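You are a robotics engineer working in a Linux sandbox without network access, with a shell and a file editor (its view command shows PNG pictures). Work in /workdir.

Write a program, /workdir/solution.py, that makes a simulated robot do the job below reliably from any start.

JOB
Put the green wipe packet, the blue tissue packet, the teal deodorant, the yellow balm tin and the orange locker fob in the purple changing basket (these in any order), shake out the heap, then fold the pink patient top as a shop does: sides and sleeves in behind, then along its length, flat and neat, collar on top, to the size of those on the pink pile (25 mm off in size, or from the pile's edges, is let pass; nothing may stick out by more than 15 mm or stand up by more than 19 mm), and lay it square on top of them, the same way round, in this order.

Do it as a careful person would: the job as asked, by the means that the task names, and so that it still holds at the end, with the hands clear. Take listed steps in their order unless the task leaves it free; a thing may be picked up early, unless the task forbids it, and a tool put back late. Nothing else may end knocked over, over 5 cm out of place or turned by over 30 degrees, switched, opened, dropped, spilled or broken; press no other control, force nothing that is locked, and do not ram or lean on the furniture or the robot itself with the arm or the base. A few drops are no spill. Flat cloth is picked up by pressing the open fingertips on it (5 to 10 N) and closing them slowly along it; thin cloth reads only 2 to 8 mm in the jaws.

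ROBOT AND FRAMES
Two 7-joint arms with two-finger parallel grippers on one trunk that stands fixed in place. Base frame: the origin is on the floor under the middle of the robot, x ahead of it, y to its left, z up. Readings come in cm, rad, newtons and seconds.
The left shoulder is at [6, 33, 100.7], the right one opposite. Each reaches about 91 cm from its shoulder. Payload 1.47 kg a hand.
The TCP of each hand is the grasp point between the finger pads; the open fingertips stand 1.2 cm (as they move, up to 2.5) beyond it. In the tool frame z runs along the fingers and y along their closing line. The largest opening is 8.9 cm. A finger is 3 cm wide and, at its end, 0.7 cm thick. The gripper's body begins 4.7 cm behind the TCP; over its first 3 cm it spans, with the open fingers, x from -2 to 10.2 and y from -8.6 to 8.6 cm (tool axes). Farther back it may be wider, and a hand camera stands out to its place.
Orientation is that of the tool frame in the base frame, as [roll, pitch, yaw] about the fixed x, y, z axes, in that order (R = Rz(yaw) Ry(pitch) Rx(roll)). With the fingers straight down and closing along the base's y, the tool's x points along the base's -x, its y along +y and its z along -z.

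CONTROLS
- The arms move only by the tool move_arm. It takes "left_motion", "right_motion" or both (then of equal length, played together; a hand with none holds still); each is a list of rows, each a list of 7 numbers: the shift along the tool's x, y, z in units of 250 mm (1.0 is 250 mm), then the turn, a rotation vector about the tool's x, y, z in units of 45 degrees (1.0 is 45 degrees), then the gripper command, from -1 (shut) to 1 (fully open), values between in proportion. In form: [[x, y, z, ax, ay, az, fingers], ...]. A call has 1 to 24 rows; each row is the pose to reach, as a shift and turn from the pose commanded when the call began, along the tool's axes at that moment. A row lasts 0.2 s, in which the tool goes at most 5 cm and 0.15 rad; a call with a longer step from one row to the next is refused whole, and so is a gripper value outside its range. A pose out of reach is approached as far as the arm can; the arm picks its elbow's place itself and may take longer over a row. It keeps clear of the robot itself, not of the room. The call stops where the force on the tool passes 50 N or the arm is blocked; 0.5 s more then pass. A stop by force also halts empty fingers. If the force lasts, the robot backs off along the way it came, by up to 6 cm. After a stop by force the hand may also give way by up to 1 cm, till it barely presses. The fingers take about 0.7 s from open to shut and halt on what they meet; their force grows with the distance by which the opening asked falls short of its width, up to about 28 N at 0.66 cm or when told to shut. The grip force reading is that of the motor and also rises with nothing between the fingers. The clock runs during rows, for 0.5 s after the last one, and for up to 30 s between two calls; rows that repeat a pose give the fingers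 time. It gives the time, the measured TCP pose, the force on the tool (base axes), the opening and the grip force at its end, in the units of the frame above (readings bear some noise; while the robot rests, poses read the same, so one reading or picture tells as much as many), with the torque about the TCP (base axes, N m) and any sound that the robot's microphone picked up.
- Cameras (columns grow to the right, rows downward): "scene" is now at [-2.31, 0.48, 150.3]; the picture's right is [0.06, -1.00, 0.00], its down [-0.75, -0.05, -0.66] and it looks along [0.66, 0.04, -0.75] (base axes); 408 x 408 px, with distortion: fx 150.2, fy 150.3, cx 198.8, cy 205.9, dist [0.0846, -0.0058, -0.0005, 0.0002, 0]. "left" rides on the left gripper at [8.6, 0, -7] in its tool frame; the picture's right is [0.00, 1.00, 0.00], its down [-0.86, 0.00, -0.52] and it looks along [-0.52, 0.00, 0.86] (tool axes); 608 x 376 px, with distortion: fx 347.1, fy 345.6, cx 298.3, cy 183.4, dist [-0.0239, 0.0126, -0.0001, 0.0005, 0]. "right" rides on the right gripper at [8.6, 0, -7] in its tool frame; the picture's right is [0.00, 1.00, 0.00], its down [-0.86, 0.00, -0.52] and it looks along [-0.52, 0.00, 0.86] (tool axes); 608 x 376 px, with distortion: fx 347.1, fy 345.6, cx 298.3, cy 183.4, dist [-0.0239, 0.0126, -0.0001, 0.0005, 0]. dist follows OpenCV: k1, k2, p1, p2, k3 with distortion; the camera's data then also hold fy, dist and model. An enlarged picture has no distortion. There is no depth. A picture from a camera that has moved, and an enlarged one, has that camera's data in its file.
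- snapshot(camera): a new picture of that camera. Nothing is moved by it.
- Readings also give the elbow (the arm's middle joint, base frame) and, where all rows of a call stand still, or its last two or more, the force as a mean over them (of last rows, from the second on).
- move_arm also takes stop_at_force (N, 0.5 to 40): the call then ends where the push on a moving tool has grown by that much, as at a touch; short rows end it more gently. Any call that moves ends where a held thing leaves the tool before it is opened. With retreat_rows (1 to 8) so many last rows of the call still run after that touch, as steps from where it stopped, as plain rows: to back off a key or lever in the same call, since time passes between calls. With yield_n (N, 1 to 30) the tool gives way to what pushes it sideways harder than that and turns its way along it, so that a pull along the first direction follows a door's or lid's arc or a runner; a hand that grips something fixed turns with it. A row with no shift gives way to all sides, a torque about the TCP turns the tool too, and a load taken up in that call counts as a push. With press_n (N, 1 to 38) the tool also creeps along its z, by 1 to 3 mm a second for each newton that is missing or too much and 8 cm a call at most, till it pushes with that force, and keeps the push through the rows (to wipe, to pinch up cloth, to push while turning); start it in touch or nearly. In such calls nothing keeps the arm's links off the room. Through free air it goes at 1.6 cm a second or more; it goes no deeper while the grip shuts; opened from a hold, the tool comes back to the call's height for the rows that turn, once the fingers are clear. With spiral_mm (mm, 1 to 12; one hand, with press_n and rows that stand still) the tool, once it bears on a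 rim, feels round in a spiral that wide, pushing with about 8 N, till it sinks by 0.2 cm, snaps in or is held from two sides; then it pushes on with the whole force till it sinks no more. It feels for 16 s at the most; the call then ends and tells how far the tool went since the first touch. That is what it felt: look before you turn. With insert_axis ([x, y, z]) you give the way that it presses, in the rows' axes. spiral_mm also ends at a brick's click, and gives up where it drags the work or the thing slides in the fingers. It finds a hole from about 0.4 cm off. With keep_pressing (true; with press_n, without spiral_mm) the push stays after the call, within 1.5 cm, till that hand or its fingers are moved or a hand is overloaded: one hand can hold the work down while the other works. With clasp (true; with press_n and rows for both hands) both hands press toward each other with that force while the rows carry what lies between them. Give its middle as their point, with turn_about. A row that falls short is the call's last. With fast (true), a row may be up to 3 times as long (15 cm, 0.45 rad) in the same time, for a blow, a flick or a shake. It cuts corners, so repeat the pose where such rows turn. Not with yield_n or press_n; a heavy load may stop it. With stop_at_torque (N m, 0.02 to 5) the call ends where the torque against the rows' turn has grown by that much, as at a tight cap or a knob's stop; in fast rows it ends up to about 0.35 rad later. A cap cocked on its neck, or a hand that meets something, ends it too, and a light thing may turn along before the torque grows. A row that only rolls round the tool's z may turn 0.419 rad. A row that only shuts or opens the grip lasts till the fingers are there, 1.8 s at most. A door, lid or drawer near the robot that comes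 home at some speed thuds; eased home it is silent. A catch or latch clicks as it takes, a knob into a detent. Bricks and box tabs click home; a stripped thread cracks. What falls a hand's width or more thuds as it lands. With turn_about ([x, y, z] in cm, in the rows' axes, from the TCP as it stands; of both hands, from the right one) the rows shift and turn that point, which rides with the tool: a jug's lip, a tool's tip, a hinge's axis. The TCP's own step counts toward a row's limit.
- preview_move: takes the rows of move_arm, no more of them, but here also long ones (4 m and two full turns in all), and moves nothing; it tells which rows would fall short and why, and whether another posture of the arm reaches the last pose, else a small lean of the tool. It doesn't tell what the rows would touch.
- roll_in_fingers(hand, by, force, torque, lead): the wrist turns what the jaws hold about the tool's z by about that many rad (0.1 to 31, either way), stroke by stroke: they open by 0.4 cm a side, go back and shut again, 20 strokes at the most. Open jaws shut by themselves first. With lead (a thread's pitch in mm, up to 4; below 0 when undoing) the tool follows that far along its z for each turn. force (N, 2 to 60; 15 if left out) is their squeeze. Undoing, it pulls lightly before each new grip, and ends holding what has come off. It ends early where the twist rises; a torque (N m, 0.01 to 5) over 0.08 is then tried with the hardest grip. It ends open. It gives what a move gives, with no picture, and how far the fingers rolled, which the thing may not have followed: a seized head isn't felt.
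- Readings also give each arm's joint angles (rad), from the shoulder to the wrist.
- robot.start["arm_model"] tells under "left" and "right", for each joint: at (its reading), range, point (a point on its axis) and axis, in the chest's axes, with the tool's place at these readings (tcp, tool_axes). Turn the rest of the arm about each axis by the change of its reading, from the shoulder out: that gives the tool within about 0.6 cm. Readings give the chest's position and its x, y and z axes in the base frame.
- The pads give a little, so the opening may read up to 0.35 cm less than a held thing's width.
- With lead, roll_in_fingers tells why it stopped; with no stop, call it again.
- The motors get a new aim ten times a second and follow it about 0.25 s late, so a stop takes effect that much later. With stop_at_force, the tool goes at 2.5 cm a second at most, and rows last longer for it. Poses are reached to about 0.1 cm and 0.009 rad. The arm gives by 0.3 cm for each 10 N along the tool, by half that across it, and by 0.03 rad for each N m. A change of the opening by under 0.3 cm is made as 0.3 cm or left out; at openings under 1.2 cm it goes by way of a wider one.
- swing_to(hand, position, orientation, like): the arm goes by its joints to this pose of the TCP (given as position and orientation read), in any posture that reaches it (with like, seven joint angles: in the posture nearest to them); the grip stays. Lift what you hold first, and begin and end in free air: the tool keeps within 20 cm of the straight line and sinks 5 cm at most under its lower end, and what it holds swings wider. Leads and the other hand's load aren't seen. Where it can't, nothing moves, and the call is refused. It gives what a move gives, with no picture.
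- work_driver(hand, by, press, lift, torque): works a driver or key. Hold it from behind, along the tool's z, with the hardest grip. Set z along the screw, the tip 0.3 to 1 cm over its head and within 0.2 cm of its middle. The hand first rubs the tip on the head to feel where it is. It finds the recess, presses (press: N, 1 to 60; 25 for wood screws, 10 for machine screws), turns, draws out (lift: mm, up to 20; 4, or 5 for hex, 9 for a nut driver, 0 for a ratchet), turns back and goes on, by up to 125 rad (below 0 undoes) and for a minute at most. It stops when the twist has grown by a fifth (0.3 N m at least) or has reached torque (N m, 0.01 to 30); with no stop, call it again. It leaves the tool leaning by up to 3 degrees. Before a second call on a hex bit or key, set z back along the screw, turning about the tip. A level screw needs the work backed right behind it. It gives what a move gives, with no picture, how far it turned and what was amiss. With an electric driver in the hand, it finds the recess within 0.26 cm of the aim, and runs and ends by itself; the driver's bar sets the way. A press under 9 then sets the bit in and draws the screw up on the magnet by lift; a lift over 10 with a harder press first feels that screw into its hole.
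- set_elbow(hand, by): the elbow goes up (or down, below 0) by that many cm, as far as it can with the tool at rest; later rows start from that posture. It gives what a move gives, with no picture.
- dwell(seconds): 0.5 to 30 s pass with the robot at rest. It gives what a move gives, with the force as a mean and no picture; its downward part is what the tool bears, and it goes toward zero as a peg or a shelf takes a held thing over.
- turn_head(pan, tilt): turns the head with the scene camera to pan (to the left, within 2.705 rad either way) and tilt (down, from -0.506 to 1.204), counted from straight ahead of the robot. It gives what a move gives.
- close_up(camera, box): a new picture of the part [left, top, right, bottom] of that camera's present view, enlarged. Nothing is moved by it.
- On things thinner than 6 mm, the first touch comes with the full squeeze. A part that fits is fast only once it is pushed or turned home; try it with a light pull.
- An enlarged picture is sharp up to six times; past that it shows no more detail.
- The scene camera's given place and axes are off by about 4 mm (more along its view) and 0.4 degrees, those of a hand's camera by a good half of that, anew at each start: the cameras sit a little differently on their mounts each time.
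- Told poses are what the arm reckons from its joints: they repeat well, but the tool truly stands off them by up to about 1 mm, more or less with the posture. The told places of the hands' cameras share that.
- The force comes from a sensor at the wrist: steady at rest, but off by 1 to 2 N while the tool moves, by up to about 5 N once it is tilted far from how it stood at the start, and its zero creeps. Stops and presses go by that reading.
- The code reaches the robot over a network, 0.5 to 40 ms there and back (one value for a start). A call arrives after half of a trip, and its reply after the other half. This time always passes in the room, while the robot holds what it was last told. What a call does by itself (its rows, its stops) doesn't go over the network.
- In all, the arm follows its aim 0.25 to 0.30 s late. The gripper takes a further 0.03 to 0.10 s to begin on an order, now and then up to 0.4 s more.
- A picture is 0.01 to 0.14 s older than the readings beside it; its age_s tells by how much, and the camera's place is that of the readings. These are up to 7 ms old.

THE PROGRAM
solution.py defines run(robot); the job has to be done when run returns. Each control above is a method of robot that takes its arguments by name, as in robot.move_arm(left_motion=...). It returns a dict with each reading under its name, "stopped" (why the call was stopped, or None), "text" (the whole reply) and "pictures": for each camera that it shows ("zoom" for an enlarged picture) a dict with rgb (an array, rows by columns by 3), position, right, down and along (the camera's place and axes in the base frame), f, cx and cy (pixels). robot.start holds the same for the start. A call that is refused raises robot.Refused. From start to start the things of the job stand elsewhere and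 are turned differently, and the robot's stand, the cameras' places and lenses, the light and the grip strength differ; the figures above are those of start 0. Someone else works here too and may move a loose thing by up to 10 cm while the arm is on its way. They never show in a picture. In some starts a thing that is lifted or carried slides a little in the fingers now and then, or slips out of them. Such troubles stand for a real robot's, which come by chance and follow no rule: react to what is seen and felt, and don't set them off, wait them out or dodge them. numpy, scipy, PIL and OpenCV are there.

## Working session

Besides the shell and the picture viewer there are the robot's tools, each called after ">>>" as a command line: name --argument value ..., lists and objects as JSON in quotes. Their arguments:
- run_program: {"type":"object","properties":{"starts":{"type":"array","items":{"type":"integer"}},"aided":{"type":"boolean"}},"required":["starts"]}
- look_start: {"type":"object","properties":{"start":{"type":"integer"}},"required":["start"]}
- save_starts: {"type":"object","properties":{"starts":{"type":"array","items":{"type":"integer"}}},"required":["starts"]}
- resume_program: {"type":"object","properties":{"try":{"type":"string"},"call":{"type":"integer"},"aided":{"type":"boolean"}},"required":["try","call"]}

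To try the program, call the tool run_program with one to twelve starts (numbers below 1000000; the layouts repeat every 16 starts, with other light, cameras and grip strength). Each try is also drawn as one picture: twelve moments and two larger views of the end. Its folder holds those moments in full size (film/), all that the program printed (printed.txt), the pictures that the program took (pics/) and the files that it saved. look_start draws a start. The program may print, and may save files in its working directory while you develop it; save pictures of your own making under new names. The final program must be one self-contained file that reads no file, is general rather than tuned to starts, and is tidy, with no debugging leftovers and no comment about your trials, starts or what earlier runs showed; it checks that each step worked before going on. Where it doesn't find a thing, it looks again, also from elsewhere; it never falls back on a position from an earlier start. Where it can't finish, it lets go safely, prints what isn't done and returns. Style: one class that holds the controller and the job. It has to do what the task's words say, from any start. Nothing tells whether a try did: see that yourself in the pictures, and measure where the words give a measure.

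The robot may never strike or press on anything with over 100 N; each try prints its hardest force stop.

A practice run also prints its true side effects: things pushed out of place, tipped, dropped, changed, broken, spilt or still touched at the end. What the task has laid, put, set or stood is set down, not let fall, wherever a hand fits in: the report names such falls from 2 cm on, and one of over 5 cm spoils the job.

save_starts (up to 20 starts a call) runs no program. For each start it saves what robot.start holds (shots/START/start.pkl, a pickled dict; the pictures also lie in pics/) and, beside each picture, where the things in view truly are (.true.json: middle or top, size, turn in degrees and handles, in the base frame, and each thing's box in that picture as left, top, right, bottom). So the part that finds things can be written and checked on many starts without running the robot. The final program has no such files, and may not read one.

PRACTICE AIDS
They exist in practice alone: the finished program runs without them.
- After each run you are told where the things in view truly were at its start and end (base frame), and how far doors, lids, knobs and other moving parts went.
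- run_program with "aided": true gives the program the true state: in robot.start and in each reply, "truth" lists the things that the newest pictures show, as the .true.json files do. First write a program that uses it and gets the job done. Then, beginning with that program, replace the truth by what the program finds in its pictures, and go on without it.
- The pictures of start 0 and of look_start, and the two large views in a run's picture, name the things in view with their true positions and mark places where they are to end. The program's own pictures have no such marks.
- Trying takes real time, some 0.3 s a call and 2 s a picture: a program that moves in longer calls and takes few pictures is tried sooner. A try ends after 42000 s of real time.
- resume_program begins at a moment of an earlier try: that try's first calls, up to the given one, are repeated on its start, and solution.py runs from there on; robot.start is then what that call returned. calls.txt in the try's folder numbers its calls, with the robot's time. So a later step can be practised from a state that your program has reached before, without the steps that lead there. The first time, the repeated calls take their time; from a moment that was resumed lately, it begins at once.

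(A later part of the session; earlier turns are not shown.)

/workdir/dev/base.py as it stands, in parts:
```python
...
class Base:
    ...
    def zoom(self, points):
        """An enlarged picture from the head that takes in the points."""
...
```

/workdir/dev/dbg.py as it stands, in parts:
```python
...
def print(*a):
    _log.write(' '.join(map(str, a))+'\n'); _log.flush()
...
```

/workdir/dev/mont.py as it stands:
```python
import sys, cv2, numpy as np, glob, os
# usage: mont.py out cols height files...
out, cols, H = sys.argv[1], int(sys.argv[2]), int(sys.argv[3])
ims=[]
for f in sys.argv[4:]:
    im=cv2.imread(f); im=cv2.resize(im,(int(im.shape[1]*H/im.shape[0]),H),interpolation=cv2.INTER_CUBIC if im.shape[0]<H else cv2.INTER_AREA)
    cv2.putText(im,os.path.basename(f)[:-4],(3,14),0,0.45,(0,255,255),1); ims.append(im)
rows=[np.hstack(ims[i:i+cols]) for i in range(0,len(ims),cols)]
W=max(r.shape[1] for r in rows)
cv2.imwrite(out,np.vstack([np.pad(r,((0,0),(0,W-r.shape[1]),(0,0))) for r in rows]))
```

```bash
cd /workdir; ls runs/012_start102 runs/012_start102/pics runs/012_start102/film; tail -n 14 runs/012_start102/log.txt | cut -c1-700; cat runs/012_start102/printed.txt | head -30
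```

```text
runs/012_start102:
calls.txt
film
film.png
log.txt
pics
printed.txt
solution.py

runs/012_start102/film:
00_0s.png
01_8s.png
02_26s.png
03_39s.png
04_57s.png
05_69s.png
06_85s.png
07_102s.png
08_127s.png
09_146s.png
10_176s.png
11_192s.png

runs/012_start102/pics:
000_left.json
000_left.png
000_right.json
000_right.png
000_scene.json
000_scene.png
005_scene.json
005_scene.png
006_zoom.json
006_zoom.png
008_left.json
008_left.png
019_left.json
019_left.png
031_left.json
031_left.png
042_left.json
042_left.png
054_left.json
054_left.png
065_left.json
065_left.png
068_zoom.json
068_zoom.png
076_zoom.json
076_zoom.png
078_zoom.json
078_zoom.png
088_zoom.json
088_zoom.png
090_zoom.json
090_zoom.png
099_zoom.json
099_zoom.png
104_zoom.json
104_zoom.png
112_zoom.json
112_zoom.png
116_zoom.json
116_zoom.png
118_zoom.json
118_zoom.png
119_left.json
119_left.png
120_right.json
120_right.png
#84 2087s move_arm TRUTH {'corners': [[78.4, 42.2, 74.9], [70.2, -6.4, 74.1], [90.7, -21.5, 87.3], [94.2, 38.4, 75.6]], 'top_z': 91.3, 'own_corners': [[71.4, -7.1, 74.1], [86.8, -18.8, 88.1], [87.1, 12.5, 74.1], [80.9, 42.3, 75.4]], 'lies_open': 0.35, 'neck': [94.1, 30.3, 80.2]} t 176.1 late 7.3 | l [71.2 -5.4 77. ] F [1.1 1.  6.7] o 0.81 j [ 0.3  1.1  0.3  1.1 -0.4  0.7  0.2] 
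#85 2161s move_arm TRUTH {'corners': [[69.6, 32.8, 88.9], [61.0, 34.0, 90.1], [61.7, -12.6, 139.0], [72.8, -10.7, 95.9]], 'top_z': 143.0, 'own_corners': [[65.1, 30.6, 138.3], [62.4, -11.4, 139.4], [65.6, -12.6, 96.8], [63.6, 33.3, 88.6]], 'lies_open': 0.1, 'neck': [66.0, 5.2, 82.3]} t 180.3 late 0.1 | l [ 62.5  31.4 141.6] F [ 0.6 -7.3 -1. ] o 0.44 j [-0.2  0.1  0.3  1.  -0.   1.3  0. ] | r [ 61.8 -11.5 141.8] F [ 0.4  7.9 -0.8] o 0.47 j [ 0.1  0.1  0.4  1.  -0.1  1.1  0. ] 
#86 2174s move_arm TRUTH {'corners': [[72.6, 31.8, 88.1], [62.0, 32.4, 139.1], [61.0, -12.8, 140.0], [73.7, -11.5, 96.5]], 'top_z': 143.2, 'own_corners': [[64.8, 31.1, 138.5], [62.2, -12.2, 139.4], [66.2, -11.4, 97.0], [65.8, 32.0, 88.8]], 'lies_open': 0.1, 'neck': [66.9, 5.1, 82.7]} t 181.1 late 0.1 | l [ 62.5  32.2 141.7] F [ -0.1 -10.7  -0.8] o 0.47 j [-0.3  0.1  0.3  1.   0.   1.3 -0. ] | r [ 61.7 -12.2 141.8] F [ 0.2 11.3 -0.4] o 0.52 j [ 0.   0.1  0.4  1.  -0.   1.1 -0. ] 
span 44.46727111033462 pull 3.4000000000000004
#87 2225s move_arm TRUTH {'corners': [[70.8, 32.5, 89.0], [62.6, 33.2, 137.6], [60.9, -12.8, 140.0], [71.9, -14.8, 95.5]], 'top_z': 143.2, 'own_corners': [[64.9, 31.2, 138.5], [62.2, -12.2, 139.5], [64.6, -11.9, 96.6], [64.8, 31.8, 88.5]], 'lies_open': 0.09, 'neck': [65.1, 4.7, 82.2]} t 184.2 late 0.2 | l [ 62.5  32.2 141.6] F [ -0.1 -10.8  -0.7] o 0.47 j [-0.3  0.1  0.3  1.   0.   1.3 -0. ] | r [ 61.6 -12.3 141.9] F [ 0.2 11.3 -0.3] o 0.52 j [ 0.   0.1  0.4  1.  -0.   1.1 -0. ] 
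#88 2226s close_up TRUTH {'corners': [[70.8, 32.5, 89.0], [62.6, 33.2, 137.6], [60.9, -12.8, 140.0], [71.9, -14.7, 95.5]], 'top_z': 143.2, 'own_corners': [[64.9, 31.2, 138.5], [62.2, -12.2, 139.5], [64.6, -11.9, 96.6], [64.8, 31.8, 88.5]], 'lies_open': 0.09, 'neck': [65.2, 4.7, 82.2]}
hanging low [62.1  0.7 85.4] area 2214.75 depth 56.407857142857125
#89 2253s move_arm TRUTH {'corners': [[65.0, 34.8, 91.2], [61.8, -12.0, 130.3], [71.0, -9.2, 87.9], [74.8, 34.5, 89.5]], 'top_z': 143.3, 'own_corners': [[65.6, 31.0, 139.6], [63.2, -11.4, 130.2], [64.1, -7.8, 89.0], [67.7, 34.6, 90.0]], 'lies_open': 0.1, 'neck': [64.0, 16.8, 78.9]} t 186.1 late 0.2 | l [ 62.2  31.7 141.8] F [  0.6 -10.7  -3.5] o 0.47 j [-0.4 -0.3  0.3  1.7  0.2  0.5 -0.1] | r [ 62.  -11.7 132.3] F [-0.1 11.1  2.4] o 0.52 j [ 0.  -0.2  0.3  1.9  0.2  0.2 -0.1] 
#90 2307s move_arm TRUTH {'corners': [[108.1, 34.5, 74.8], [62.5, 32.4, 84.5], [62.3, -13.1, 84.3], [106.5, -7.3, 75.4]], 'top_z': 87.8, 'own_corners': [[65.0, 31.5, 83.5], [63.1, -12.0, 84.5], [103.4, -3.3, 75.2], [103.6, 30.7, 74.1]], 'lies_open': 0.59, 'neck': [110.5, 13.0, 74.2]} t 189.7 late 0.5 | l [63.2 32.3 87. ] F [-0.3 -8.9 -0.9] o 0.47 j [ 0.1  0.3 -0.2  2.4 -0.5 -0.2  0.5] | r [ 63.  -11.8  87. ] F [0.1 8.7 0. ] o 0.52 j [ 0.4  0.4 -0.1  2.2 -0.5 -0.2  0.4] 
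#91 2308s close_up TRUTH {'corners': [[108.1, 34.5, 74.8], [63.0, 32.9, 82.3], [62.3, -13.1, 84.3], [106.5, -7.3, 75.4]], 'top_z': 87.8, 'own_corners': [[65.0, 31.5, 83.5], [63.0, -12.0, 84.5], [103.4, -3.3, 75.2], [103.6, 30.7, 74.1]], 'lies_open': 0.59, 'neck': [110.5, 13.0, 74.2]}
#92 2335s move_arm TRUTH {'corners': [[99.6, 39.1, 74.1], [48.4, 31.5, 79.9], [48.8, -13.3, 79.5], [103.1, -8.8, 75.8]], 'top_z': 81.9, 'own_corners': [[50.4, 30.6, 78.1], [49.4, -12.1, 79.6], [98.4, -6.2, 76.0], [97.4, 33.1, 74.1]], 'lies_open': 0.72, 'neck': [107.5, 12.2, 74.2]} t 191.3 late 0.1 | l [50.  31.4 82. ] F [ 0.6 -5.2 -0.6] o 0.44 j [-0.4  0.   0.4  2.6 -0.1  0.1  0.1] | r [ 50.1 -11.6  81.9] F [0.1 5.5 0.4] o 0.47 j [ 0.   0.2  0.4  2.5 -0.3  0.2  0.2] 
#93 2336s close_up TRUTH {'corners': [[99.6, 39.1, 74.1], [48.4, 31.5, 79.9], [48.8, -13.3, 79.5], [103.1, -8.8, 75.8]], 'top_z': 81.9, 'own_corners': [[50.4, 30.6, 78.1], [49.4, -12.1, 79.6], [98.4, -6.2, 76.0], [97.4, 33.1, 74.1]], 'lies_open': 0.72, 'neck': [107.5, 12.2, 74.2]}
#94 2338s snapshot TRUTH {'corners': [[99.6, 39.1, 74.1], [48.4, 31.5, 79.9], [48.8, -13.3, 79.5], [103.1, -8.8, 75.8]], 'top_z': 81.9, 'own_corners': [[50.4, 30.6, 78.1], [49.4, -12.0, 79.6], [98.4, -6.2, 76.0], [97.4, 33.1, 74.1]], 'lies_open': 0.72, 'neck': [107.5, 12.2, 74.2]}
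#95 2339s snapshot TRUTH {'corners': [[99.6, 39.1, 74.1], [48.4, 31.5, 79.9], [48.8, -13.3, 79.5], [103.1, -8.8, 75.8]], 'top_z': 81.9, 'own_corners': [[50.4, 30.6, 78.1], [49.4, -12.0, 79.6], [98.4, -6.2, 76.0], [97.4, 33.1, 74.1]], 'lies_open': 0.72, 'neck': [107.5, 12.2, 74.2]}
```

View /workdir/start0/pics/000_scene.png

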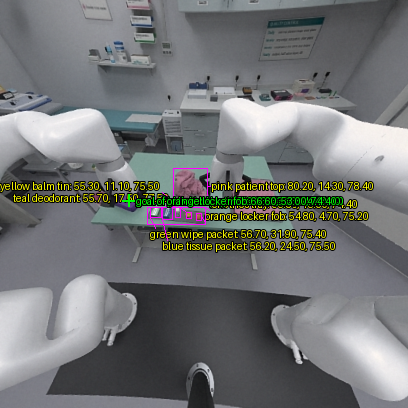

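```bash
cd /workdir; python3 dev/mont.py /tmp/a.png 3 520 runs/012_start102/pics/006_zoom.png runs/012_start102/pics/116_zoom.png runs/012_start102/pics/118_zoom.png runs/012_start102/pics/112_zoom.png runs/012_start100/pics/1*_zoom.png; ls runs/012_start100/pics; cat shots/0/pics/000_scene.true.json | head -c 3000; cat runs/012_start102/calls.txt | tail -n 12 | cut -c1-200
```

```text
000_left.json
000_left.png
000_right.json
000_right.png
000_scene.json
000_scene.png
005_scene.json
005_scene.png
006_zoom.json
006_zoom.png
008_left.json
008_left.png
020_left.json
020_left.png
031_left.json
031_left.png
042_left.json
042_left.png
054_left.json
054_left.png
065_left.json
065_left.png
068_zoom.json
068_zoom.png
076_zoom.json
076_zoom.png
078_zoom.json
078_zoom.png
088_zoom.json
088_zoom.png
090_zoom.json
090_zoom.png
102_zoom.json
102_zoom.png
107_zoom.json
107_zoom.png
114_zoom.json
114_zoom.png
118_zoom.json
118_zoom.png
120_zoom.json
120_zoom.png
121_left.json
121_left.png
122_right.json
122_right.png
{"time_s": 0.0, "things": [{"name": "green wipe packet", "centre": [56.7, 31.9, 75.4], "size": [7.0, 4.2, 2.0], "yaw": -4.0, "tilt": 0, "foot_top_z": [74.4, 76.4], "box": [150, 207, 161, 217]}, {"name": "cubicle basket", "top": [66.6, 53.0, 74.4], "size": [19.4, 14.4], "yaw": -111.0}, {"name": "blue tissue packet", "centre": [56.2, 24.5, 75.5], "size": [7.0, 4.5, 2.2], "yaw": -4.0, "tilt": 0, "foot_top_z": [74.4, 76.6], "box": [162, 207, 172, 219]}, {"name": "teal deodorant", "centre": [55.7, 17.5, 77.5], "size": [3.0, 3.0, 6.2], "yaw": -94.0, "tilt": 0, "foot_top_z": [74.4, 80.6], "box": [175, 207, 180, 217]}, {"name": "yellow balm tin", "centre": [55.3, 11.1, 75.5], "size": [3.6, 3.6, 2.2], "yaw": -94.0, "tilt": 0, "foot_top_z": [74.4, 76.6], "box": [186, 212, 191, 218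]}, {"name": "orange locker fob", "centre": [54.8, 4.7, 75.2], "size": [3.0, 4.6, 1.6], "yaw": -94.0, "tilt": 0, "foot_top_z": [74.4, 76.0], "box": [196, 213, 201, 220]}, {"name": "pink patient top", "centre": [80.2, 14.3, 78.4], "corners": [[86.5, 21.8, 80.1], [71.1, 21.3, 74.3], [73.6, -0.3, 74.7], [91.1, 7.1, 75.0]], "top_z": 88.4, "own_corners": [[70.8, 13.4, 74.4], [81.2, 16.1, 74.2], [72.1, 1.7, 75.2], [73.3, 20.2, 74.1]], "lies_open": 0.12, "neck": [91.1, 11.1, 74.5], "box": [173, 168, 207, 199]}, {"name": "toiletries tray", "centre": [55.8, 18.5, 74.4], "size": [36.0, 9.2, 0.8], "yaw": -94.0, "tilt": 0, "foot_top_z": [74.0, 74.8], "box": [147, 207, 205, 224]}]}84 176.1 s move_arm
85 180.3 s move_arm
86 181.1 s move_arm
87 184.2 s move_arm
88 184.3 s close_up
89 186.1 s move_arm
90 189.7 s move_arm
91 189.7 s close_up
92 191.3 s move_arm
93 191.4 s close_up
94 191.4 s snapshot
95 191.5 s snapshot
```

View /tmp/a.png

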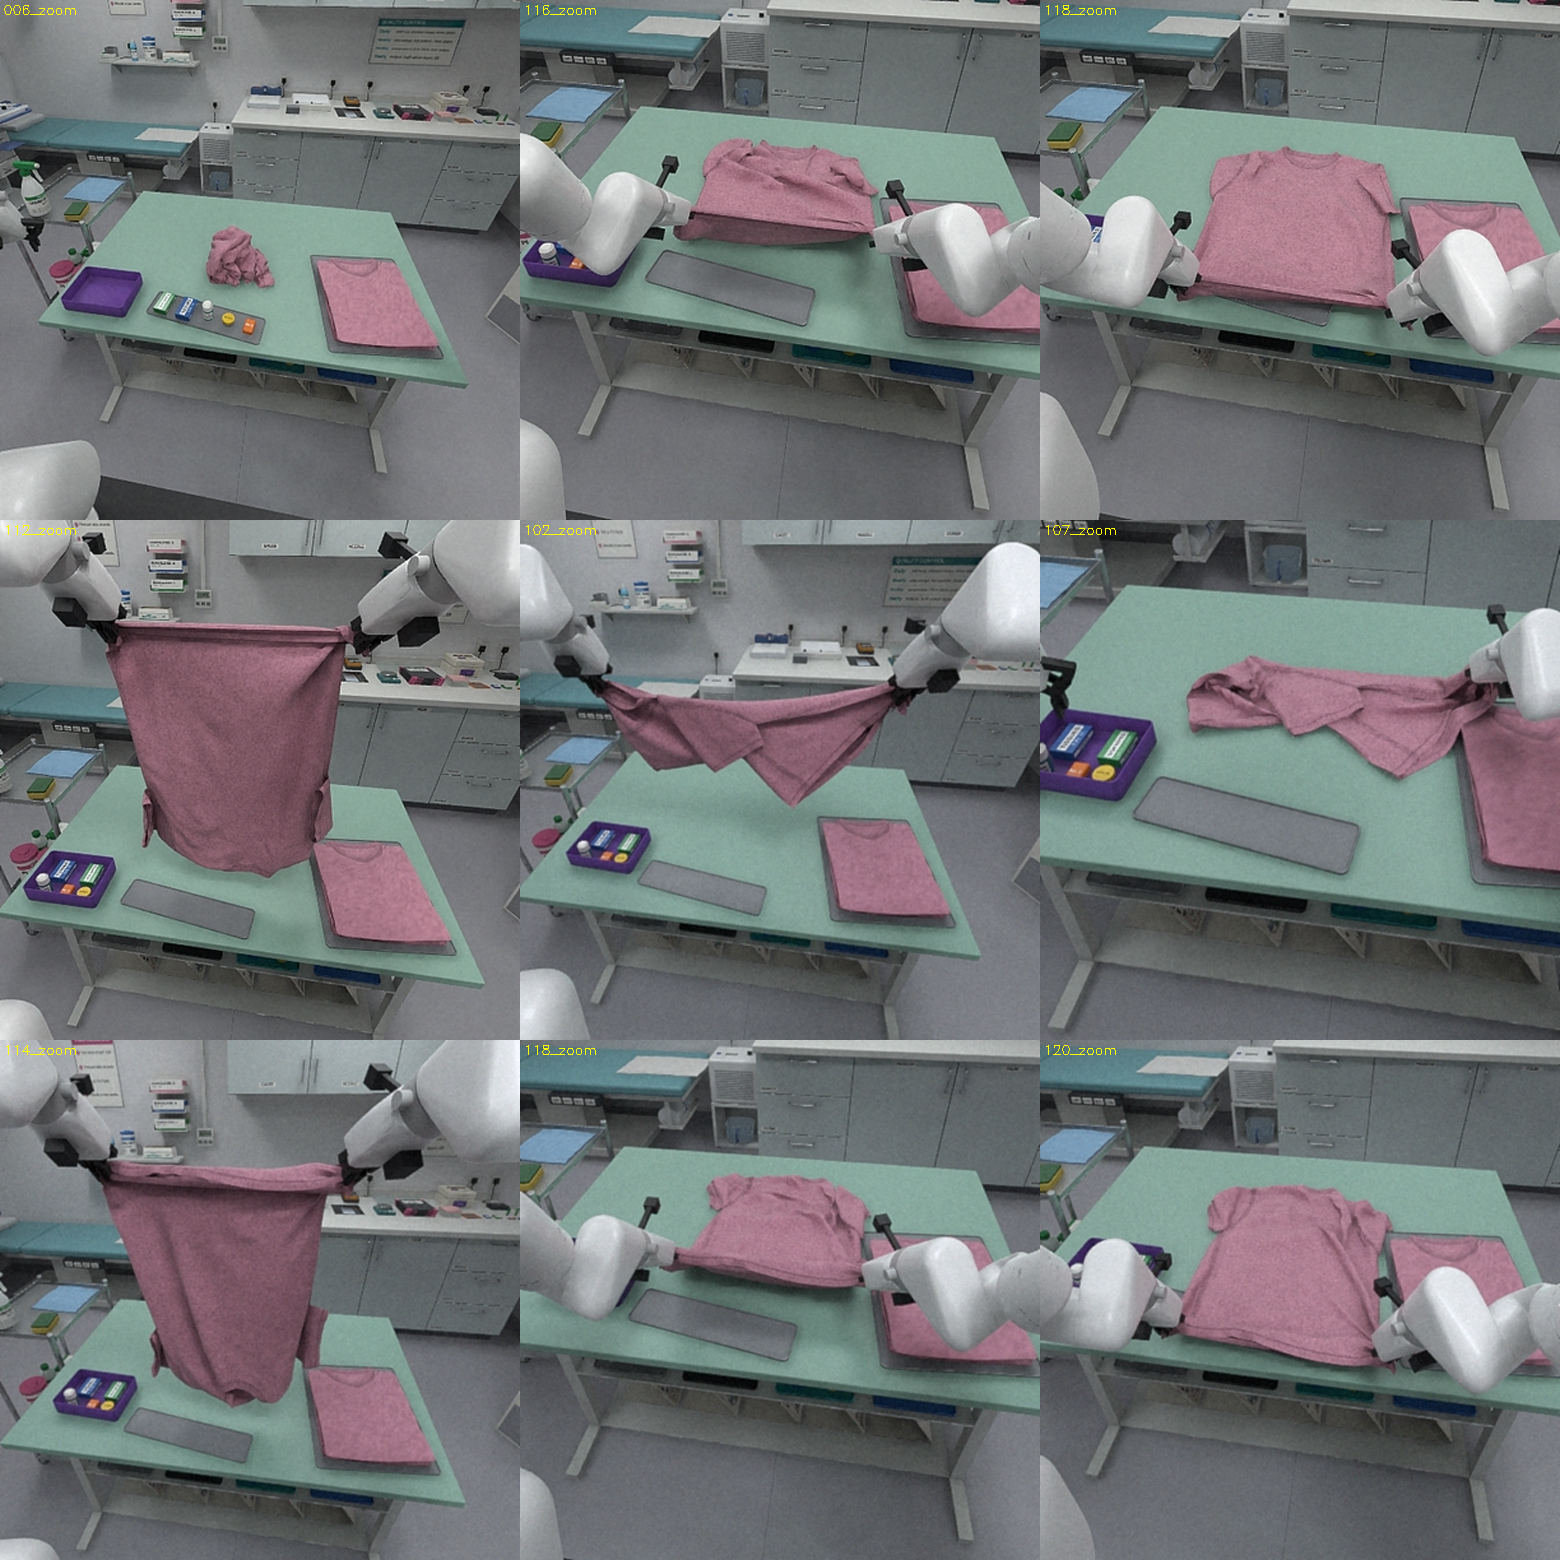

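```bash
cd /workdir; which gcc cc g++ clang tcc; python3 -c "import numba" ; nproc; free -g | head -2; for s in 100 101 102 103 104 105 106 107 108 109 110 111; do echo $s $(ls runs/012_start$s/pics/*zoom.png | xargs -n1 basename | tr '\n' ' '); grep -E "^(##|span|hanging|variant)" runs/012_start$s/log.txt | cut -c1-110 | grep -v variant | tr '\n' ';' | sed 's/\([0-9]\.[0-9]\)[0-9]*/\1/g'; echo; done; python3 - <<'E'
import pickle
d=pickle.load(open('shots/0/start.pkl','rb'))
for j in d['arm_model']['left']['joints'] if 'joints' in d['arm_model']['left'] else d['arm_model']['left']: print(j)
E
```

```text
2
               total        used        free      shared  buff/cache   available
Mem:               3           0           3           0           0           3
100 006_zoom.png 068_zoom.png 076_zoom.png 078_zoom.png 088_zoom.png 090_zoom.png 102_zoom.png 107_zoom.png 114_zoom.png 118_zoom.png 120_zoom.png
hanging low [63.   9.1 81.8] area 671.2 depth 67.2;## length left 67.2;hanging low [63.  21.4 83.8] area 630.7 depth 65.2;## length right 65.2;span 65.7 pull 1.5;hanging low [67.9  1.6 98.8] area 1168.2 depth 28.9;span 45.0 pull 3.5;hanging low [62.  12.2 83.9] area 2105.0 depth 57.9;
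101 006_zoom.png 068_zoom.png 076_zoom.png 079_zoom.png 088_zoom.png 090_zoom.png 106_zoom.png 111_zoom.png 130_zoom.png 134_zoom.png 136_zoom.png
hanging low [ 63.    7.5 108.3] area 499.0 depth 40.7;## length left 40.7;hanging low [63.   8.8 70.2] area 576.7 depth 78.7;## length right 78.7;span 88.9 pull 0.0;hanging low [68.  20.7 70.2] area 603.5 depth 57.7;span 72.7 pull 0.3;hanging low [62.1 55.4 70.2] area 1092.0 depth 71.5;
102 006_zoom.png 068_zoom.png 076_zoom.png 078_zoom.png 088_zoom.png 090_zoom.png 099_zoom.png 104_zoom.png 112_zoom.png 116_zoom.png 118_zoom.png
hanging low [ 63.    2.2 109.3] area 451.2 depth 39.6;## length left 39.6;hanging low [63.  13.6 77.3] area 748.5 depth 71.6;## length right 71.6;span 67.4 pull 2.5;hanging low [68.2 -6.  92.3] area 1702.0 depth 35.3;span 44.4 pull 3.4;hanging low [62.1  0.7 85.4] area 2214.7 depth 56.4;
103 006_zoom.png 067_zoom.png 075_zoom.png 078_zoom.png 087_zoom.png 089_zoom.png 100_zoom.png 105_zoom.png 114_zoom.png 118_zoom.png 120_zoom.png
hanging low [63.  -0.3 77.2] area 756.5 depth 71.7;## length left 71.7;hanging low [63.  13.9 76.9] area 703.0 depth 72.1;## length right 72.1;span 72.9 pull 1.5;hanging low [67.9 -4.3 89.9] area 1798.0 depth 37.7;span 48.4 pull 2.8;hanging low [62.2 12.8 85.8] area 1880.0 depth 55.9;
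104 006_zoom.png 066_zoom.png 074_zoom.png 077_zoom.png 086_zoom.png 089_zoom.png 098_zoom.png 100_zoom.png 110_zoom.png 115_zoom.png 125_zoom.png 128_zoom.png 130_zoom.png
hanging low [ 63.    1.4 110.3] area 508.5 depth 38.7;## length left 38.7;hanging low [63.  19.1 95.3] area 431.5 depth 53.7;## length right 53.7;hanging low [63.  -1.2 84.3] area 645.5 depth 64.6;## length left 64.6;span 62.7 pull 2.1;hanging low [68.  -1.3 83.8] area 1985.0 depth 43.8;span 51.1 pull 1.4;hanging low [62.1  3.1 89.8] area 1962.5 depth 51.9;
105 006_zoom.png 067_zoom.png 075_zoom.png 078_zoom.png 087_zoom.png 089_zoom.png 101_zoom.png 106_zoom.png 113_zoom.png 117_zoom.png 119_zoom.png
hanging low [ 63.    6.4 111.3] area 526.0 depth 37.6;## length left 37.6;hanging low [63.  21.1 79.3] area 600.0 depth 69.7;## length right 69.7;span 70.4 pull 1.4;hanging low [68.2  4.  96.9] area 1618.7 depth 30.7;span 44.8 pull 3.7;hanging low [ 62.   21.7 102.3] area 1070.7 depth 39.5;
106 006_zoom.png 068_zoom.png 076_zoom.png 079_zoom.png 088_zoom.png 091_zoom.png 100_zoom.png 102_zoom.png 112_zoom.png 117_zoom.png 124_zoom.png 128_zoom.png 130_zoom.png
hanging low [ 63.   11.8 111.3] area 546.0 depth 37.7;## length left 37.7;hanging low [63.  22.9 88.8] area 512.7 depth 60.2;## length right 60.2;hanging low [63.  13.4 72.8] area 1068.7 depth 76.1;## length left 76.1;span 74.1 pull 1.8;hanging low [68.1  8.6 85.8] area 2031.0 depth 41.8;span 46.6 pull 1.5;hanging low [62.2 33.4 82.3] area 2204.0 depth 59.4;
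107 006_zoom.png 067_zoom.png 075_zoom.png 077_zoom.png 087_zoom.png 089_zoom.png 099_zoom.png 102_zoom.png 111_zoom.png 113_zoom.png 124_zoom.png 128_zoom.png 136_zoom.png 139_zoom.png 141_zoom.png
hanging low [ 63.    8.1 108.3] area 512.7 depth 40.6;## length left 40.6;hanging low [63.  15.1 95.3] area 554.2 depth 53.7;## length right 53.7;hanging low [63.  15.3 87.3] area 635.5 depth 61.7;## length left 61.7;hanging low [62.7 26.2 80.8] area 709.2 depth 68.5;## length right 68.2;span 68.2 pull 1.8;hanging low [68.1  5.1 89.9] area 1754.5 depth 37.7;span 44.7 pull 3.6;hanging low [61.8 23.1 87.8] area 1776.5 depth 53.9;
108 006_zoom.png 067_zoom.png 075_zoom.png 078_zoom.png 087_zoom.png 089_zoom.png 105_zoom.png 110_zoom.png 129_zoom.png 133_zoom.png 135_zoom.png
hanging low [ 63.    4.4 110.8] area 473.7 depth 38.1;## length left 38.1;hanging low [63.   4.3 71.3] area 608.5 depth 77.7;## length right 77.7;span 87.5 pull -0.0;hanging low [68.1 43.9 70.2] area 1159.2 depth 57.4;span 72.8 pull 0.0;hanging low [62.  45.2 82.8] area 578.2 depth 59.1;
109 006_zoom.png 066_zoom.png 074_zoom.png 077_zoom.png 086_zoom.png 089_zoom.png 101_zoom.png 106_zoom.png 113_zoom.png 117_zoom.png 119_zoom.png
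hanging low [ 63.    5.2 113.3] area 439.0 depth 35.7;## length left 35.7;hanging low [63.  23.  84.8] area 660.5 depth 64.2;## length right 64.2;span 67.3 pull 2.1;hanging low [68.   2.8 96.8] area 1566.7 depth 30.8;span 43.8 pull 4.3;hanging low [ 62.1  25.5 101.8] area 1016.5 depth 40.0;
110 006_zoom.png 066_zoom.png 074_zoom.png 077_zoom.png 086_zoom.png 089_zoom.png 099_zoom.png 104_zoom.png 111_zoom.png 115_zoom.png 117_zoom.png
hanging low [63.  13.4 75.8] area 946.5 depth 73.1;## length left 73.1;hanging low [63.  15.4 79.9] area 708.2 depth 69.1;## length right 69.1;span 67.3 pull 1.8;hanging low [68.   9.9 96.8] area 1606.2 depth 30.9;span 43.7 pull 4.4;hanging low [61.8 31.7 78.8] area 2256.2 depth 62.7;
111 006_zoom.png 067_zoom.png 076_zoom.png 079_zoom.png 088_zoom.png 091_zoom.png 104_zoom.png 109_zoom.png 119_zoom.png 122_zoom.png 124_zoom.png
hanging low [63.   5.9 81.8] area 668.5 depth 67.2;## length left 67.2;hanging low [63.  13.9 84.8] area 617.7 depth 64.2;## length right 64.2;span 69.5 pull 2.2;hanging low [67.9 19.2 98.3] area 1684.2 depth 29.2;span 51.4 pull 2.6;hanging low [62.1 20.5 82.3] area 2334.7 depth 59.3;
at
range
point
axis
slides
tcp
tool_axeswhich: no gcc in (/usr/local/sbin:/usr/local/bin:/usr/sbin:/usr/bin:/sbin:/bin)
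which: no cc in (/usr/local/sbin:/usr/local/bin:/usr/sbin:/usr/bin:/sbin:/bin)
which: no g++ in (/usr/local/sbin:/usr/local/bin:/usr/sbin:/usr/bin:/sbin:/bin)
which: no clang in (/usr/local/sbin:/usr/local/bin:/usr/sbin:/usr/bin:/sbin:/bin)
which: no tcc in (/usr/local/sbin:/usr/local/bin:/usr/sbin:/usr/bin:/sbin:/bin)
Traceback (most recent call last):
  File "<string>", line 1, in <module>
    import numba
ModuleNotFoundError: No module named 'numba'
```

```bash
cd /workdir; cat dev/kin.py dev/lay.py dev/chain.py dev/optfling2.py; python3 dev/lay.py 2>&1 | head -40
```

```text
import numpy as np, pickle
from scipy.spatial.transform import Rotation as Rot
S=pickle.load(open('/workdir/shots/0/start.pkl','rb'))
class Arm:
    def __init__(s,h):
        m=S['arm_model'][h]; s.at=np.array(m['at']); s.rng=np.array(m['range']); s.P=np.array(m['point'])+[0,0,100.7]; s.A=np.array(m['axis']); s.A/=np.linalg.norm(s.A,axis=1)[:,None]
        s.t=np.array(m['tcp'])+[0,0,100.7]; s.R=np.array(m['tool_axes']).T
    def fk(s,q):
        R=np.eye(3); t=np.zeros(3); P=[];A=[]
        for i in range(7):
            P.append(R@s.P[i]+t); A.append(R@s.A[i])
            Ri=Rot.from_rotvec(s.A[i]*(q[i]-s.at[i])).as_matrix()
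            t=t+R@(s.P[i]-Ri@s.P[i]); R=R@Ri
        return R@s.t+t, R@s.R, np.array(P), np.array(A)
    def ik(s,p,R,q,it=150):
        q=np.array(q,float)
        for _ in range(it):
            t,Rt,P,A=s.fk(q); e=np.r_[p-t, 25*Rot.from_matrix(R@Rt.T).as_rotvec()]
            if np.linalg.norm(e)<0.02: break
            J=np.vstack([np.cross(A,t-P).T,25*A.T]); d=J.T@np.linalg.solve(J@J.T+2*np.eye(6),e)
            q=np.clip(q+d*min(1,0.3/np.abs(d).max()),s.rng[:,0],s.rng[:,1])
        return q,np.linalg.norm(e)
def tool(az,lean,spin=0):
    # leaning outward along azimuth az, camera on the upper side
    R0=np.diag([1.0,-1.0,-1.0])
    return (Rot.from_euler('z',az)*Rot.from_euler('y',-lean)).as_matrix()@R0@Rot.from_euler('z',spin).as_matrix()
if __name__=='__main__':
    a=Arm('right')
    for z in (75,80,100,120,140,160):
        out=[]
        for lean in (0,15,30,45,60,75,90,110,130):
            q=np.array([0,0.2,0,1.2,0,1.0,0]); best=None
            for r in np.arange(40,95,0.5):
                q2,e=a.ik(np.array([6+r,-33,z]),tool(0,np.radians(lean)),q)
                if e<0.1: best=r; q=q2
            out.append(best)
        print(z,out)
import json,glob,numpy as np,sys
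sys.path.insert(0,'dev')
from util import *
import os
for s in sorted(map(int,os.listdir('shots'))):
    T={}
    for f in glob.glob(f'shots/{s}/pics/*.true.json'):
        for t in json.load(open(f))['things']: T.setdefault(t['name']+('*' if 'top' in t else ''),t)
    if s==0: print({k:{a:b for a,b in v.items() if a!='box'} for k,v in T.items() if 'packet' not in k})
    if s<16: print(s,' | '.join(f"{k[:9]} {v.get('centre',v.get('top'))[:2]} {v.get('yaw','')}" for k,v in sorted(T.items()) if any(w in k for w in('tray','basket*','pile','patient top')) ))
import numpy as np
def hand_traj(start, path, dt, tail=1.2, tau=0.06):
    # batch: path (B,n,2) -> (T,B,2); linear between rows, two first-order lags
    P=np.concatenate([start[:,None],path],1); n=path.shape[1]; T=int((n*0.2+tail)/dt)
    t=np.arange(T)*dt/0.2; i=np.minimum(t.astype(int),n-1); f=np.clip(t-i,0,1)[:,None,None]
    U=P[:,i].transpose(1,0,2)*(1-f)+P[:,i+1].transpose(1,0,2)*f
    a=U[0].copy(); b=a.copy(); out=np.empty_like(U)
    for k in range(T):
        a+=(U[k]-a)*dt/tau; b+=(a-b)*dt/tau; out[k]=b
    return out
def sim(start, path, L=50, N=17, drag=0.022, lin=0.0, mu=0.5, ground=74.0, bend=0.0, dt=0.002, frames=False, mass=None):
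    start=np.asarray(start,float); path=np.asarray(path,float); B=len(path)
    H=hand_traj(start,path,dt); l=L/N
    X=start[:,None]+np.stack([np.zeros(N+1),-np.arange(N+1)*l],-1)[None]; V=np.zeros_like(X)
    w=np.ones(N+1) if mass is None else 1/np.interp(np.arange(N+1)/N,*mass); w[0]=0; F=[]
    drag=np.reshape(drag,(-1,1,1)); lin=np.reshape(lin,(-1,1,1))
    for k in range(len(H)):
        t=np.gradient(X,axis=1); t/=np.linalg.norm(t,axis=2,keepdims=True)+1e-9; nrm=t[...,::-1]*[-1,1]
        vn=(V*nrm).sum(2,keepdims=True)
        V-=nrm*vn*np.minimum(drag*np.abs(vn)*dt,1)+V*lin*dt; V[...,1]-=981*dt
        if bend:
            c=(X[:,2:]-2*X[:,1:-1]+X[:,:-2])*bend*981/l**4*dt
            V[:,2:]-=c; V[:,:-2]-=c; V[:,1:-1]+=2*c
        Y=X+V*dt; Y[:,0]=H[k]
        for _ in range(4):
            for o in (0,1):
                a=Y[:,o:-1:2]; b=Y[:,o+1::2]; d=b-a; n=np.linalg.norm(d,axis=2,keepdims=True)+1e-9
                wa=w[o:-1:2][None,:,None]; wb=w[o+1::2][None,:,None]; c=d*(1-l/n)/(wa+wb); a+=c*wa; b-=c*wb
        g=ground(Y[...,0]) if callable(ground) else ground
        pen=np.maximum(g-Y[...,1],0); pen[:,0]=0; Y[...,1]+=pen
        dx=Y[...,0]-X[...,0]; Y[...,0]-=np.sign(dx)*np.minimum(np.abs(dx),mu*pen)
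        V=(Y-X)/dt; X=Y
        if frames and k%int(0.1/dt)==0: F.append(X.copy())
    return (X,np.array(F)) if frames else X
if __name__=='__main__':
    np.set_printoptions(precision=0,suppress=True,linewidth=200)
    path=[(74, 139), (84, 133), (86, 122), (85, 108), (80, 95), (72, 86), (65, 82)]
    dr=[0,0.011,0.022,0.044,0.09,0,0,0]; li=[0,0,0,0,0,0.5,1,2]
    X=sim([(66,140)]*8,[path]*8,L=48,drag=dr,lin=li,bend=8)
    for d,l,x in zip(dr,li,X): print(d,l,x[:,0].max().round(1),x[-1,0].round(1))
import sys; sys.path.insert(0,'dev')
from chain import *
np.set_printoptions(precision=0,suppress=True,linewidth=200)
n=int(sys.argv[1]); xmin=float(sys.argv[2]); step=float(sys.argv[3])
start=np.array([62,142.]); end=np.array([62,86.])
def xmax(z): return np.interp(z,[80,100,120,140,150,160],[87,88,86,79,73,65])
def fix(P):
    P=P.copy(); prev=np.tile(start,(len(P),1))
    for i in range(n):
        P[:,i,1]=np.clip(P[:,i,1],84,150); P[:,i,0]=np.clip(P[:,i,0],xmin,xmax(P[:,i,1]))
        d=P[:,i]-prev; m=np.linalg.norm(d,axis=1,keepdims=True); P[:,i]=prev+d*np.minimum(1,step/(m+1e-9)); prev=P[:,i]
    return P
key=np.array([[62,142],[50,142],[46,142],[50,142],[63,141],[76,138],[82,130],[85,120],[86,108],[80,98],[71,91],[62,86]],float)
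mu=np.stack([np.interp(np.linspace(0,len(key)-1,n+1)[1:],np.arange(len(key)),key[:,k]) for k in (0,1)],1)
sd=np.ones_like(mu)*6; rng=np.random.default_rng(0)
for it in range(20):
    B=120; P=fix(mu+sd*rng.standard_normal((B,n,2))); P[0]=fix(mu[None])[0]
    tips=[]
    for L in (62,45):
        X=sim(np.tile(start,(2*B,1)),np.concatenate([P,P]),L=L,N=14,drag=[0.015]*B+[0.028]*B,bend=8,dt=0.003)
        tips.append(X[:,-1,0].reshape(2,B))
    tip=np.concatenate(tips); sc=np.minimum(tip,np.array([122,122,108,108])[:,None]).mean(0)-1.0*np.linalg.norm(P[:,-1]-end,axis=1)-0.04*np.abs(np.diff(P,2,axis=1)).sum((1,2))
    o=np.argsort(-sc)[:15]; mu=P[o].mean(0); sd=0.6*sd+0.4*(P[o].std(0)+0.3)
    if it%6==0 or it==19: print(it,sc[o[0]].round(1),tip[:,o[0]],tip[:,0])
print(start,fix(mu[None])[0].round().astype(int).tolist())
{'cubicle basket*': {'name': 'cubicle basket', 'top': [66.6, 53.0, 74.4], 'size': [19.4, 14.4], 'yaw': -111.0}, 'teal deodorant': {'name': 'teal deodorant', 'centre': [55.7, 17.5, 77.5], 'size': [3.0, 3.0, 6.2], 'yaw': -94.0, 'tilt': 0, 'foot_top_z': [74.4, 80.6]}, 'yellow balm tin': {'name': 'yellow balm tin', 'centre': [55.3, 11.1, 75.5], 'size': [3.6, 3.6, 2.2], 'yaw': -94.0, 'tilt': 0, 'foot_top_z': [74.4, 76.6]}, 'orange locker fob': {'name': 'orange locker fob', 'centre': [54.8, 4.7, 75.2], 'size': [3.0, 4.6, 1.6], 'yaw': -94.0, 'tilt': 0, 'foot_top_z': [74.4, 76.0]}, 'pink patient top': {'name': 'pink patient top', 'centre': [80.2, 14.3, 78.4], 'corners': [[86.5, 21.8, 80.1], [71.1, 21.3, 74.3], [73.6, -0.3, 74.7], [91.1, 7.1, 75.0]], 'top_z': 88.4, 'own_corners': [[70.8, 13.4, 74.4], [81.2, 16.1, 74.2], [72.1, 1.7, 75.2], [73.3, 20.2, 74.1]], 'lies_open': 0.12, 'neck': [91.1, 11.1, 74.5]}, 'toiletries tray': {'name': 'toiletries tray', 'centre': [55.8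, 18.5, 74.4], 'size': [36.0, 9.2, 0.8], 'yaw': -94.0, 'tilt': 0, 'foot_top_z': [74.0, 74.8]}}
0 cubicle b [66.6, 53.0] -111.0 | pink pati [80.2, 14.3]  | toiletrie [55.8, 18.5] -94.0
1 cubicle b [64.2, 63.2] -84.0 | pink pati [81.8, 19.8]  | toiletrie [55.0, 29.1] -90.0
2 cubicle b [62.0, 57.6] -96.0 | linen tra [71.1, -25.1] -89.0 | pink pati [80.2, 19.3]  | toiletrie [56.3, 25.2] -88.0
3 cubicle b [57.5, 54.8] -90.0 | pink pati [80.2, 19.3]  | toiletrie [57.1, 24.6] -89.0
4 cubicle b [66.9, 54.1] -93.0 | pink pati [81.8, 14.8]  | toiletrie [58.0, 23.4] -99.0
5 cubicle b [69.9, 50.6] -100.0 | pink pati [80.2, 14.3]  | toiletrie [55.4, 19.3] -89.0
6 cubicle b [60.1, 53.4] -90.0 | pink pati [80.2, 14.3]  | toiletrie [57.3, 19.7] -99.0
7 cubicle b [67.9, 52.1] -94.0 | pink pati [81.8, 9.8]  | toiletrie [57.6, 19.1] -97.0
8 cubicle b [59.0, 48.3] -91.0 | pink pati [80.2, 14.3]  | toiletrie [56.7, 18.3] -92.0
9 cubicle b [64.9, 53.2] -61.0 | pink pati [80.2, 14.3]  | toiletrie [55.5, 20.2] -94.0
10 cubicle b [68.2, 61.7] -99.0 | pink pati [80.2, 24.3]  | toiletrie [58.5, 30.6] -90.0
11 cubicle b [60.2, 58.8] -96.0 | linen tra [75.8, -23.8] -79.0 | pink pati [80.2, 19.3]  | toiletrie [54.8, 23.6] -90.0
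12 cubicle b [65.9, 52.0] -114.0 | pink pati [80.2, 14.3]  | toiletrie [57.2, 18.6] -90.0
13 cubicle b [62.3, 52.8] -101.0 | pink pati [80.2, 14.3]  | toiletrie [56.7, 18.0] -96.0
14 cubicle b [63.6, 62.0] -95.0 | linen tra [75.3, -18.6] -82.0 | pink pati [81.8, 19.8]  | toiletrie [57.2, 28.1] -93.0
15 cubicle b [64.9, 58.5] -81.0 | pink pati [81.8, 14.8]  | toiletrie [56.0, 24.4] -91.0
```

```bash
cd /workdir; python3 - <<'E'
import glob,cv2,numpy as np,re,ast
for name,ss in (('a',(100,102,103,104,105)),('b',(106,107,109,110,111))):
    rows=[]
    for s in ss:
        z=sorted(glob.glob(f'runs/012_start{s}/pics/*zoom.png'))[-5:]
        ims=[cv2.resize(cv2.imread(f),(390,390),interpolation=cv2.INTER_AREA) for f in (z[0],z[1],z[2],z[4])]
        cv2.putText(ims[0],str(s),(3,14),0,0.5,(0,255,255),1); rows.append(np.hstack(ims))
    cv2.imwrite(f'/tmp/{name}.png',np.vstack(rows))
for s in (100,102,103,104,105,106,107,109,110,111):
    L=[l for l in open(f'runs/012_start{s}/log.txt') if 'close_up' in l]
    for l in (L[-5],L[-3]):
        m=re.search(r'TRUTH (\{.*?\})',l); 
        if m: t=ast.literal_eval(m.group(1)); print(s,l.split()[0],t['own_corners'],t['neck'])
import pickle
print(pickle.load(open('shots/0/start.pkl','rb'))['arm_model']['left']['range'])
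E
```

```text
100 #80 [[66.9, -20.6, 123.9], [67.6, -3.5, 103.8], [67.6, 45.6, 124.7], [68.7, 21.9, 107.4]] [75.0, 36.2, 106.8]
100 #90 [[63.1, -8.6, 138.0], [64.0, 32.7, 140.5], [67.1, 33.8, 87.9], [65.4, -8.0, 95.5]] [66.7, 4.9, 82.2]
102 #78 [[69.9, -7.7, 89.3], [67.8, -23.8, 125.4], [77.1, 13.7, 103.1], [72.9, 44.1, 97.8]] [73.5, 44.3, 123.9]
102 #88 [[64.9, 31.2, 138.5], [62.2, -12.2, 139.5], [64.6, -11.9, 96.6], [64.8, 31.8, 88.5]] [65.2, 4.7, 82.2]
103 #80 [[69.4, -26.9, 125.9], [67.2, 0.5, 97.7], [67.5, 45.8, 124.9], [72.8, -6.6, 83.9]] [73.2, 29.5, 96.1]
103 #91 [[64.1, -14.3, 140.6], [63.2, -4.7, 112.2], [66.6, 13.9, 80.2], [65.6, 31.9, 139.4]] [65.8, 35.8, 108.4]
104 #88 [[69.4, -3.6, 102.7], [68.6, -25.1, 123.1], [71.5, -2.0, 78.2], [67.1, 38.2, 124.9]] [71.9, 31.3, 96.4]
104 #100 [[71.9, -6.1, 120.5], [63.4, -18.4, 138.0], [62.9, 32.2, 138.7], [69.0, 3.5, 81.3]] [64.9, 31.6, 106.4]
105 #80 [[70.7, 3.2, 93.2], [67.9, -26.1, 123.1], [72.1, -14.1, 92.3], [70.7, 45.7, 125.1]] [72.0, 22.7, 98.5]
105 #90 [[62.5, 31.9, 138.6], [63.1, -12.6, 136.3], [64.5, 23.9, 127.5], [73.3, 22.6, 91.7]] [63.4, 37.1, 124.1]
106 #88 [[66.5, 13.1, 97.7], [67.1, -17.5, 125.0], [71.6, 5.8, 80.2], [69.5, 56.5, 125.5]] [71.6, 40.8, 92.0]
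106 #98 [[70.6, 2.7, 100.3], [61.8, -3.5, 139.6], [63.9, 42.3, 139.1], [63.2, 32.0, 79.9]] [66.7, 50.0, 108.5]
107 #98 [[68.8, 10.6, 95.1], [69.3, -15.4, 123.1], [71.9, -5.1, 85.4], [69.2, 50.7, 125.5]] [72.2, 31.6, 94.2]
107 #108 [[69.5, 8.2, 103.4], [62.9, -2.0, 140.7], [65.4, 38.5, 139.5], [68.3, 22.2, 80.8]] [69.1, 37.5, 108.4]
109 #81 [[68.5, 3.2, 94.8], [68.2, -24.2, 124.8], [73.0, -13.0, 90.7], [68.8, 43.1, 125.7]] [71.8, 22.4, 97.4]
109 #91 [[62.4, 31.4, 138.4], [62.6, -12.1, 139.1], [66.9, 21.7, 129.6], [72.0, 27.9, 93.1]] [62.1, 36.9, 124.3]
110 #79 [[68.5, -13.1, 122.4], [72.9, 5.6, 92.8], [75.3, 50.8, 98.0], [67.9, 30.8, 100.9]] [71.9, 54.0, 126.4]
110 #89 [[63.4, 2.5, 138.8], [65.5, 41.4, 140.8], [68.1, 40.7, 87.5], [60.6, 4.8, 87.5]] [65.9, 22.1, 80.2]
111 #82 [[68.3, -19.2, 125.5], [75.5, -4.2, 92.3], [73.1, 45.3, 95.6], [66.9, 19.2, 97.5]] [69.5, 44.2, 116.1]
111 #94 [[63.0, -9.5, 139.7], [70.0, -15.1, 106.1], [64.6, 22.5, 78.5], [62.3, 41.4, 138.3]] [64.8, 40.9, 106.1]
[[-3.05433, 3.05433], [-2.02458, 2.05949], [-3.05433, 3.05433], [-0.05236, 3.15905], [-3.05433, 3.05433], [-1.65806, 3.10669], [-3.05433, 3.05433]]
```

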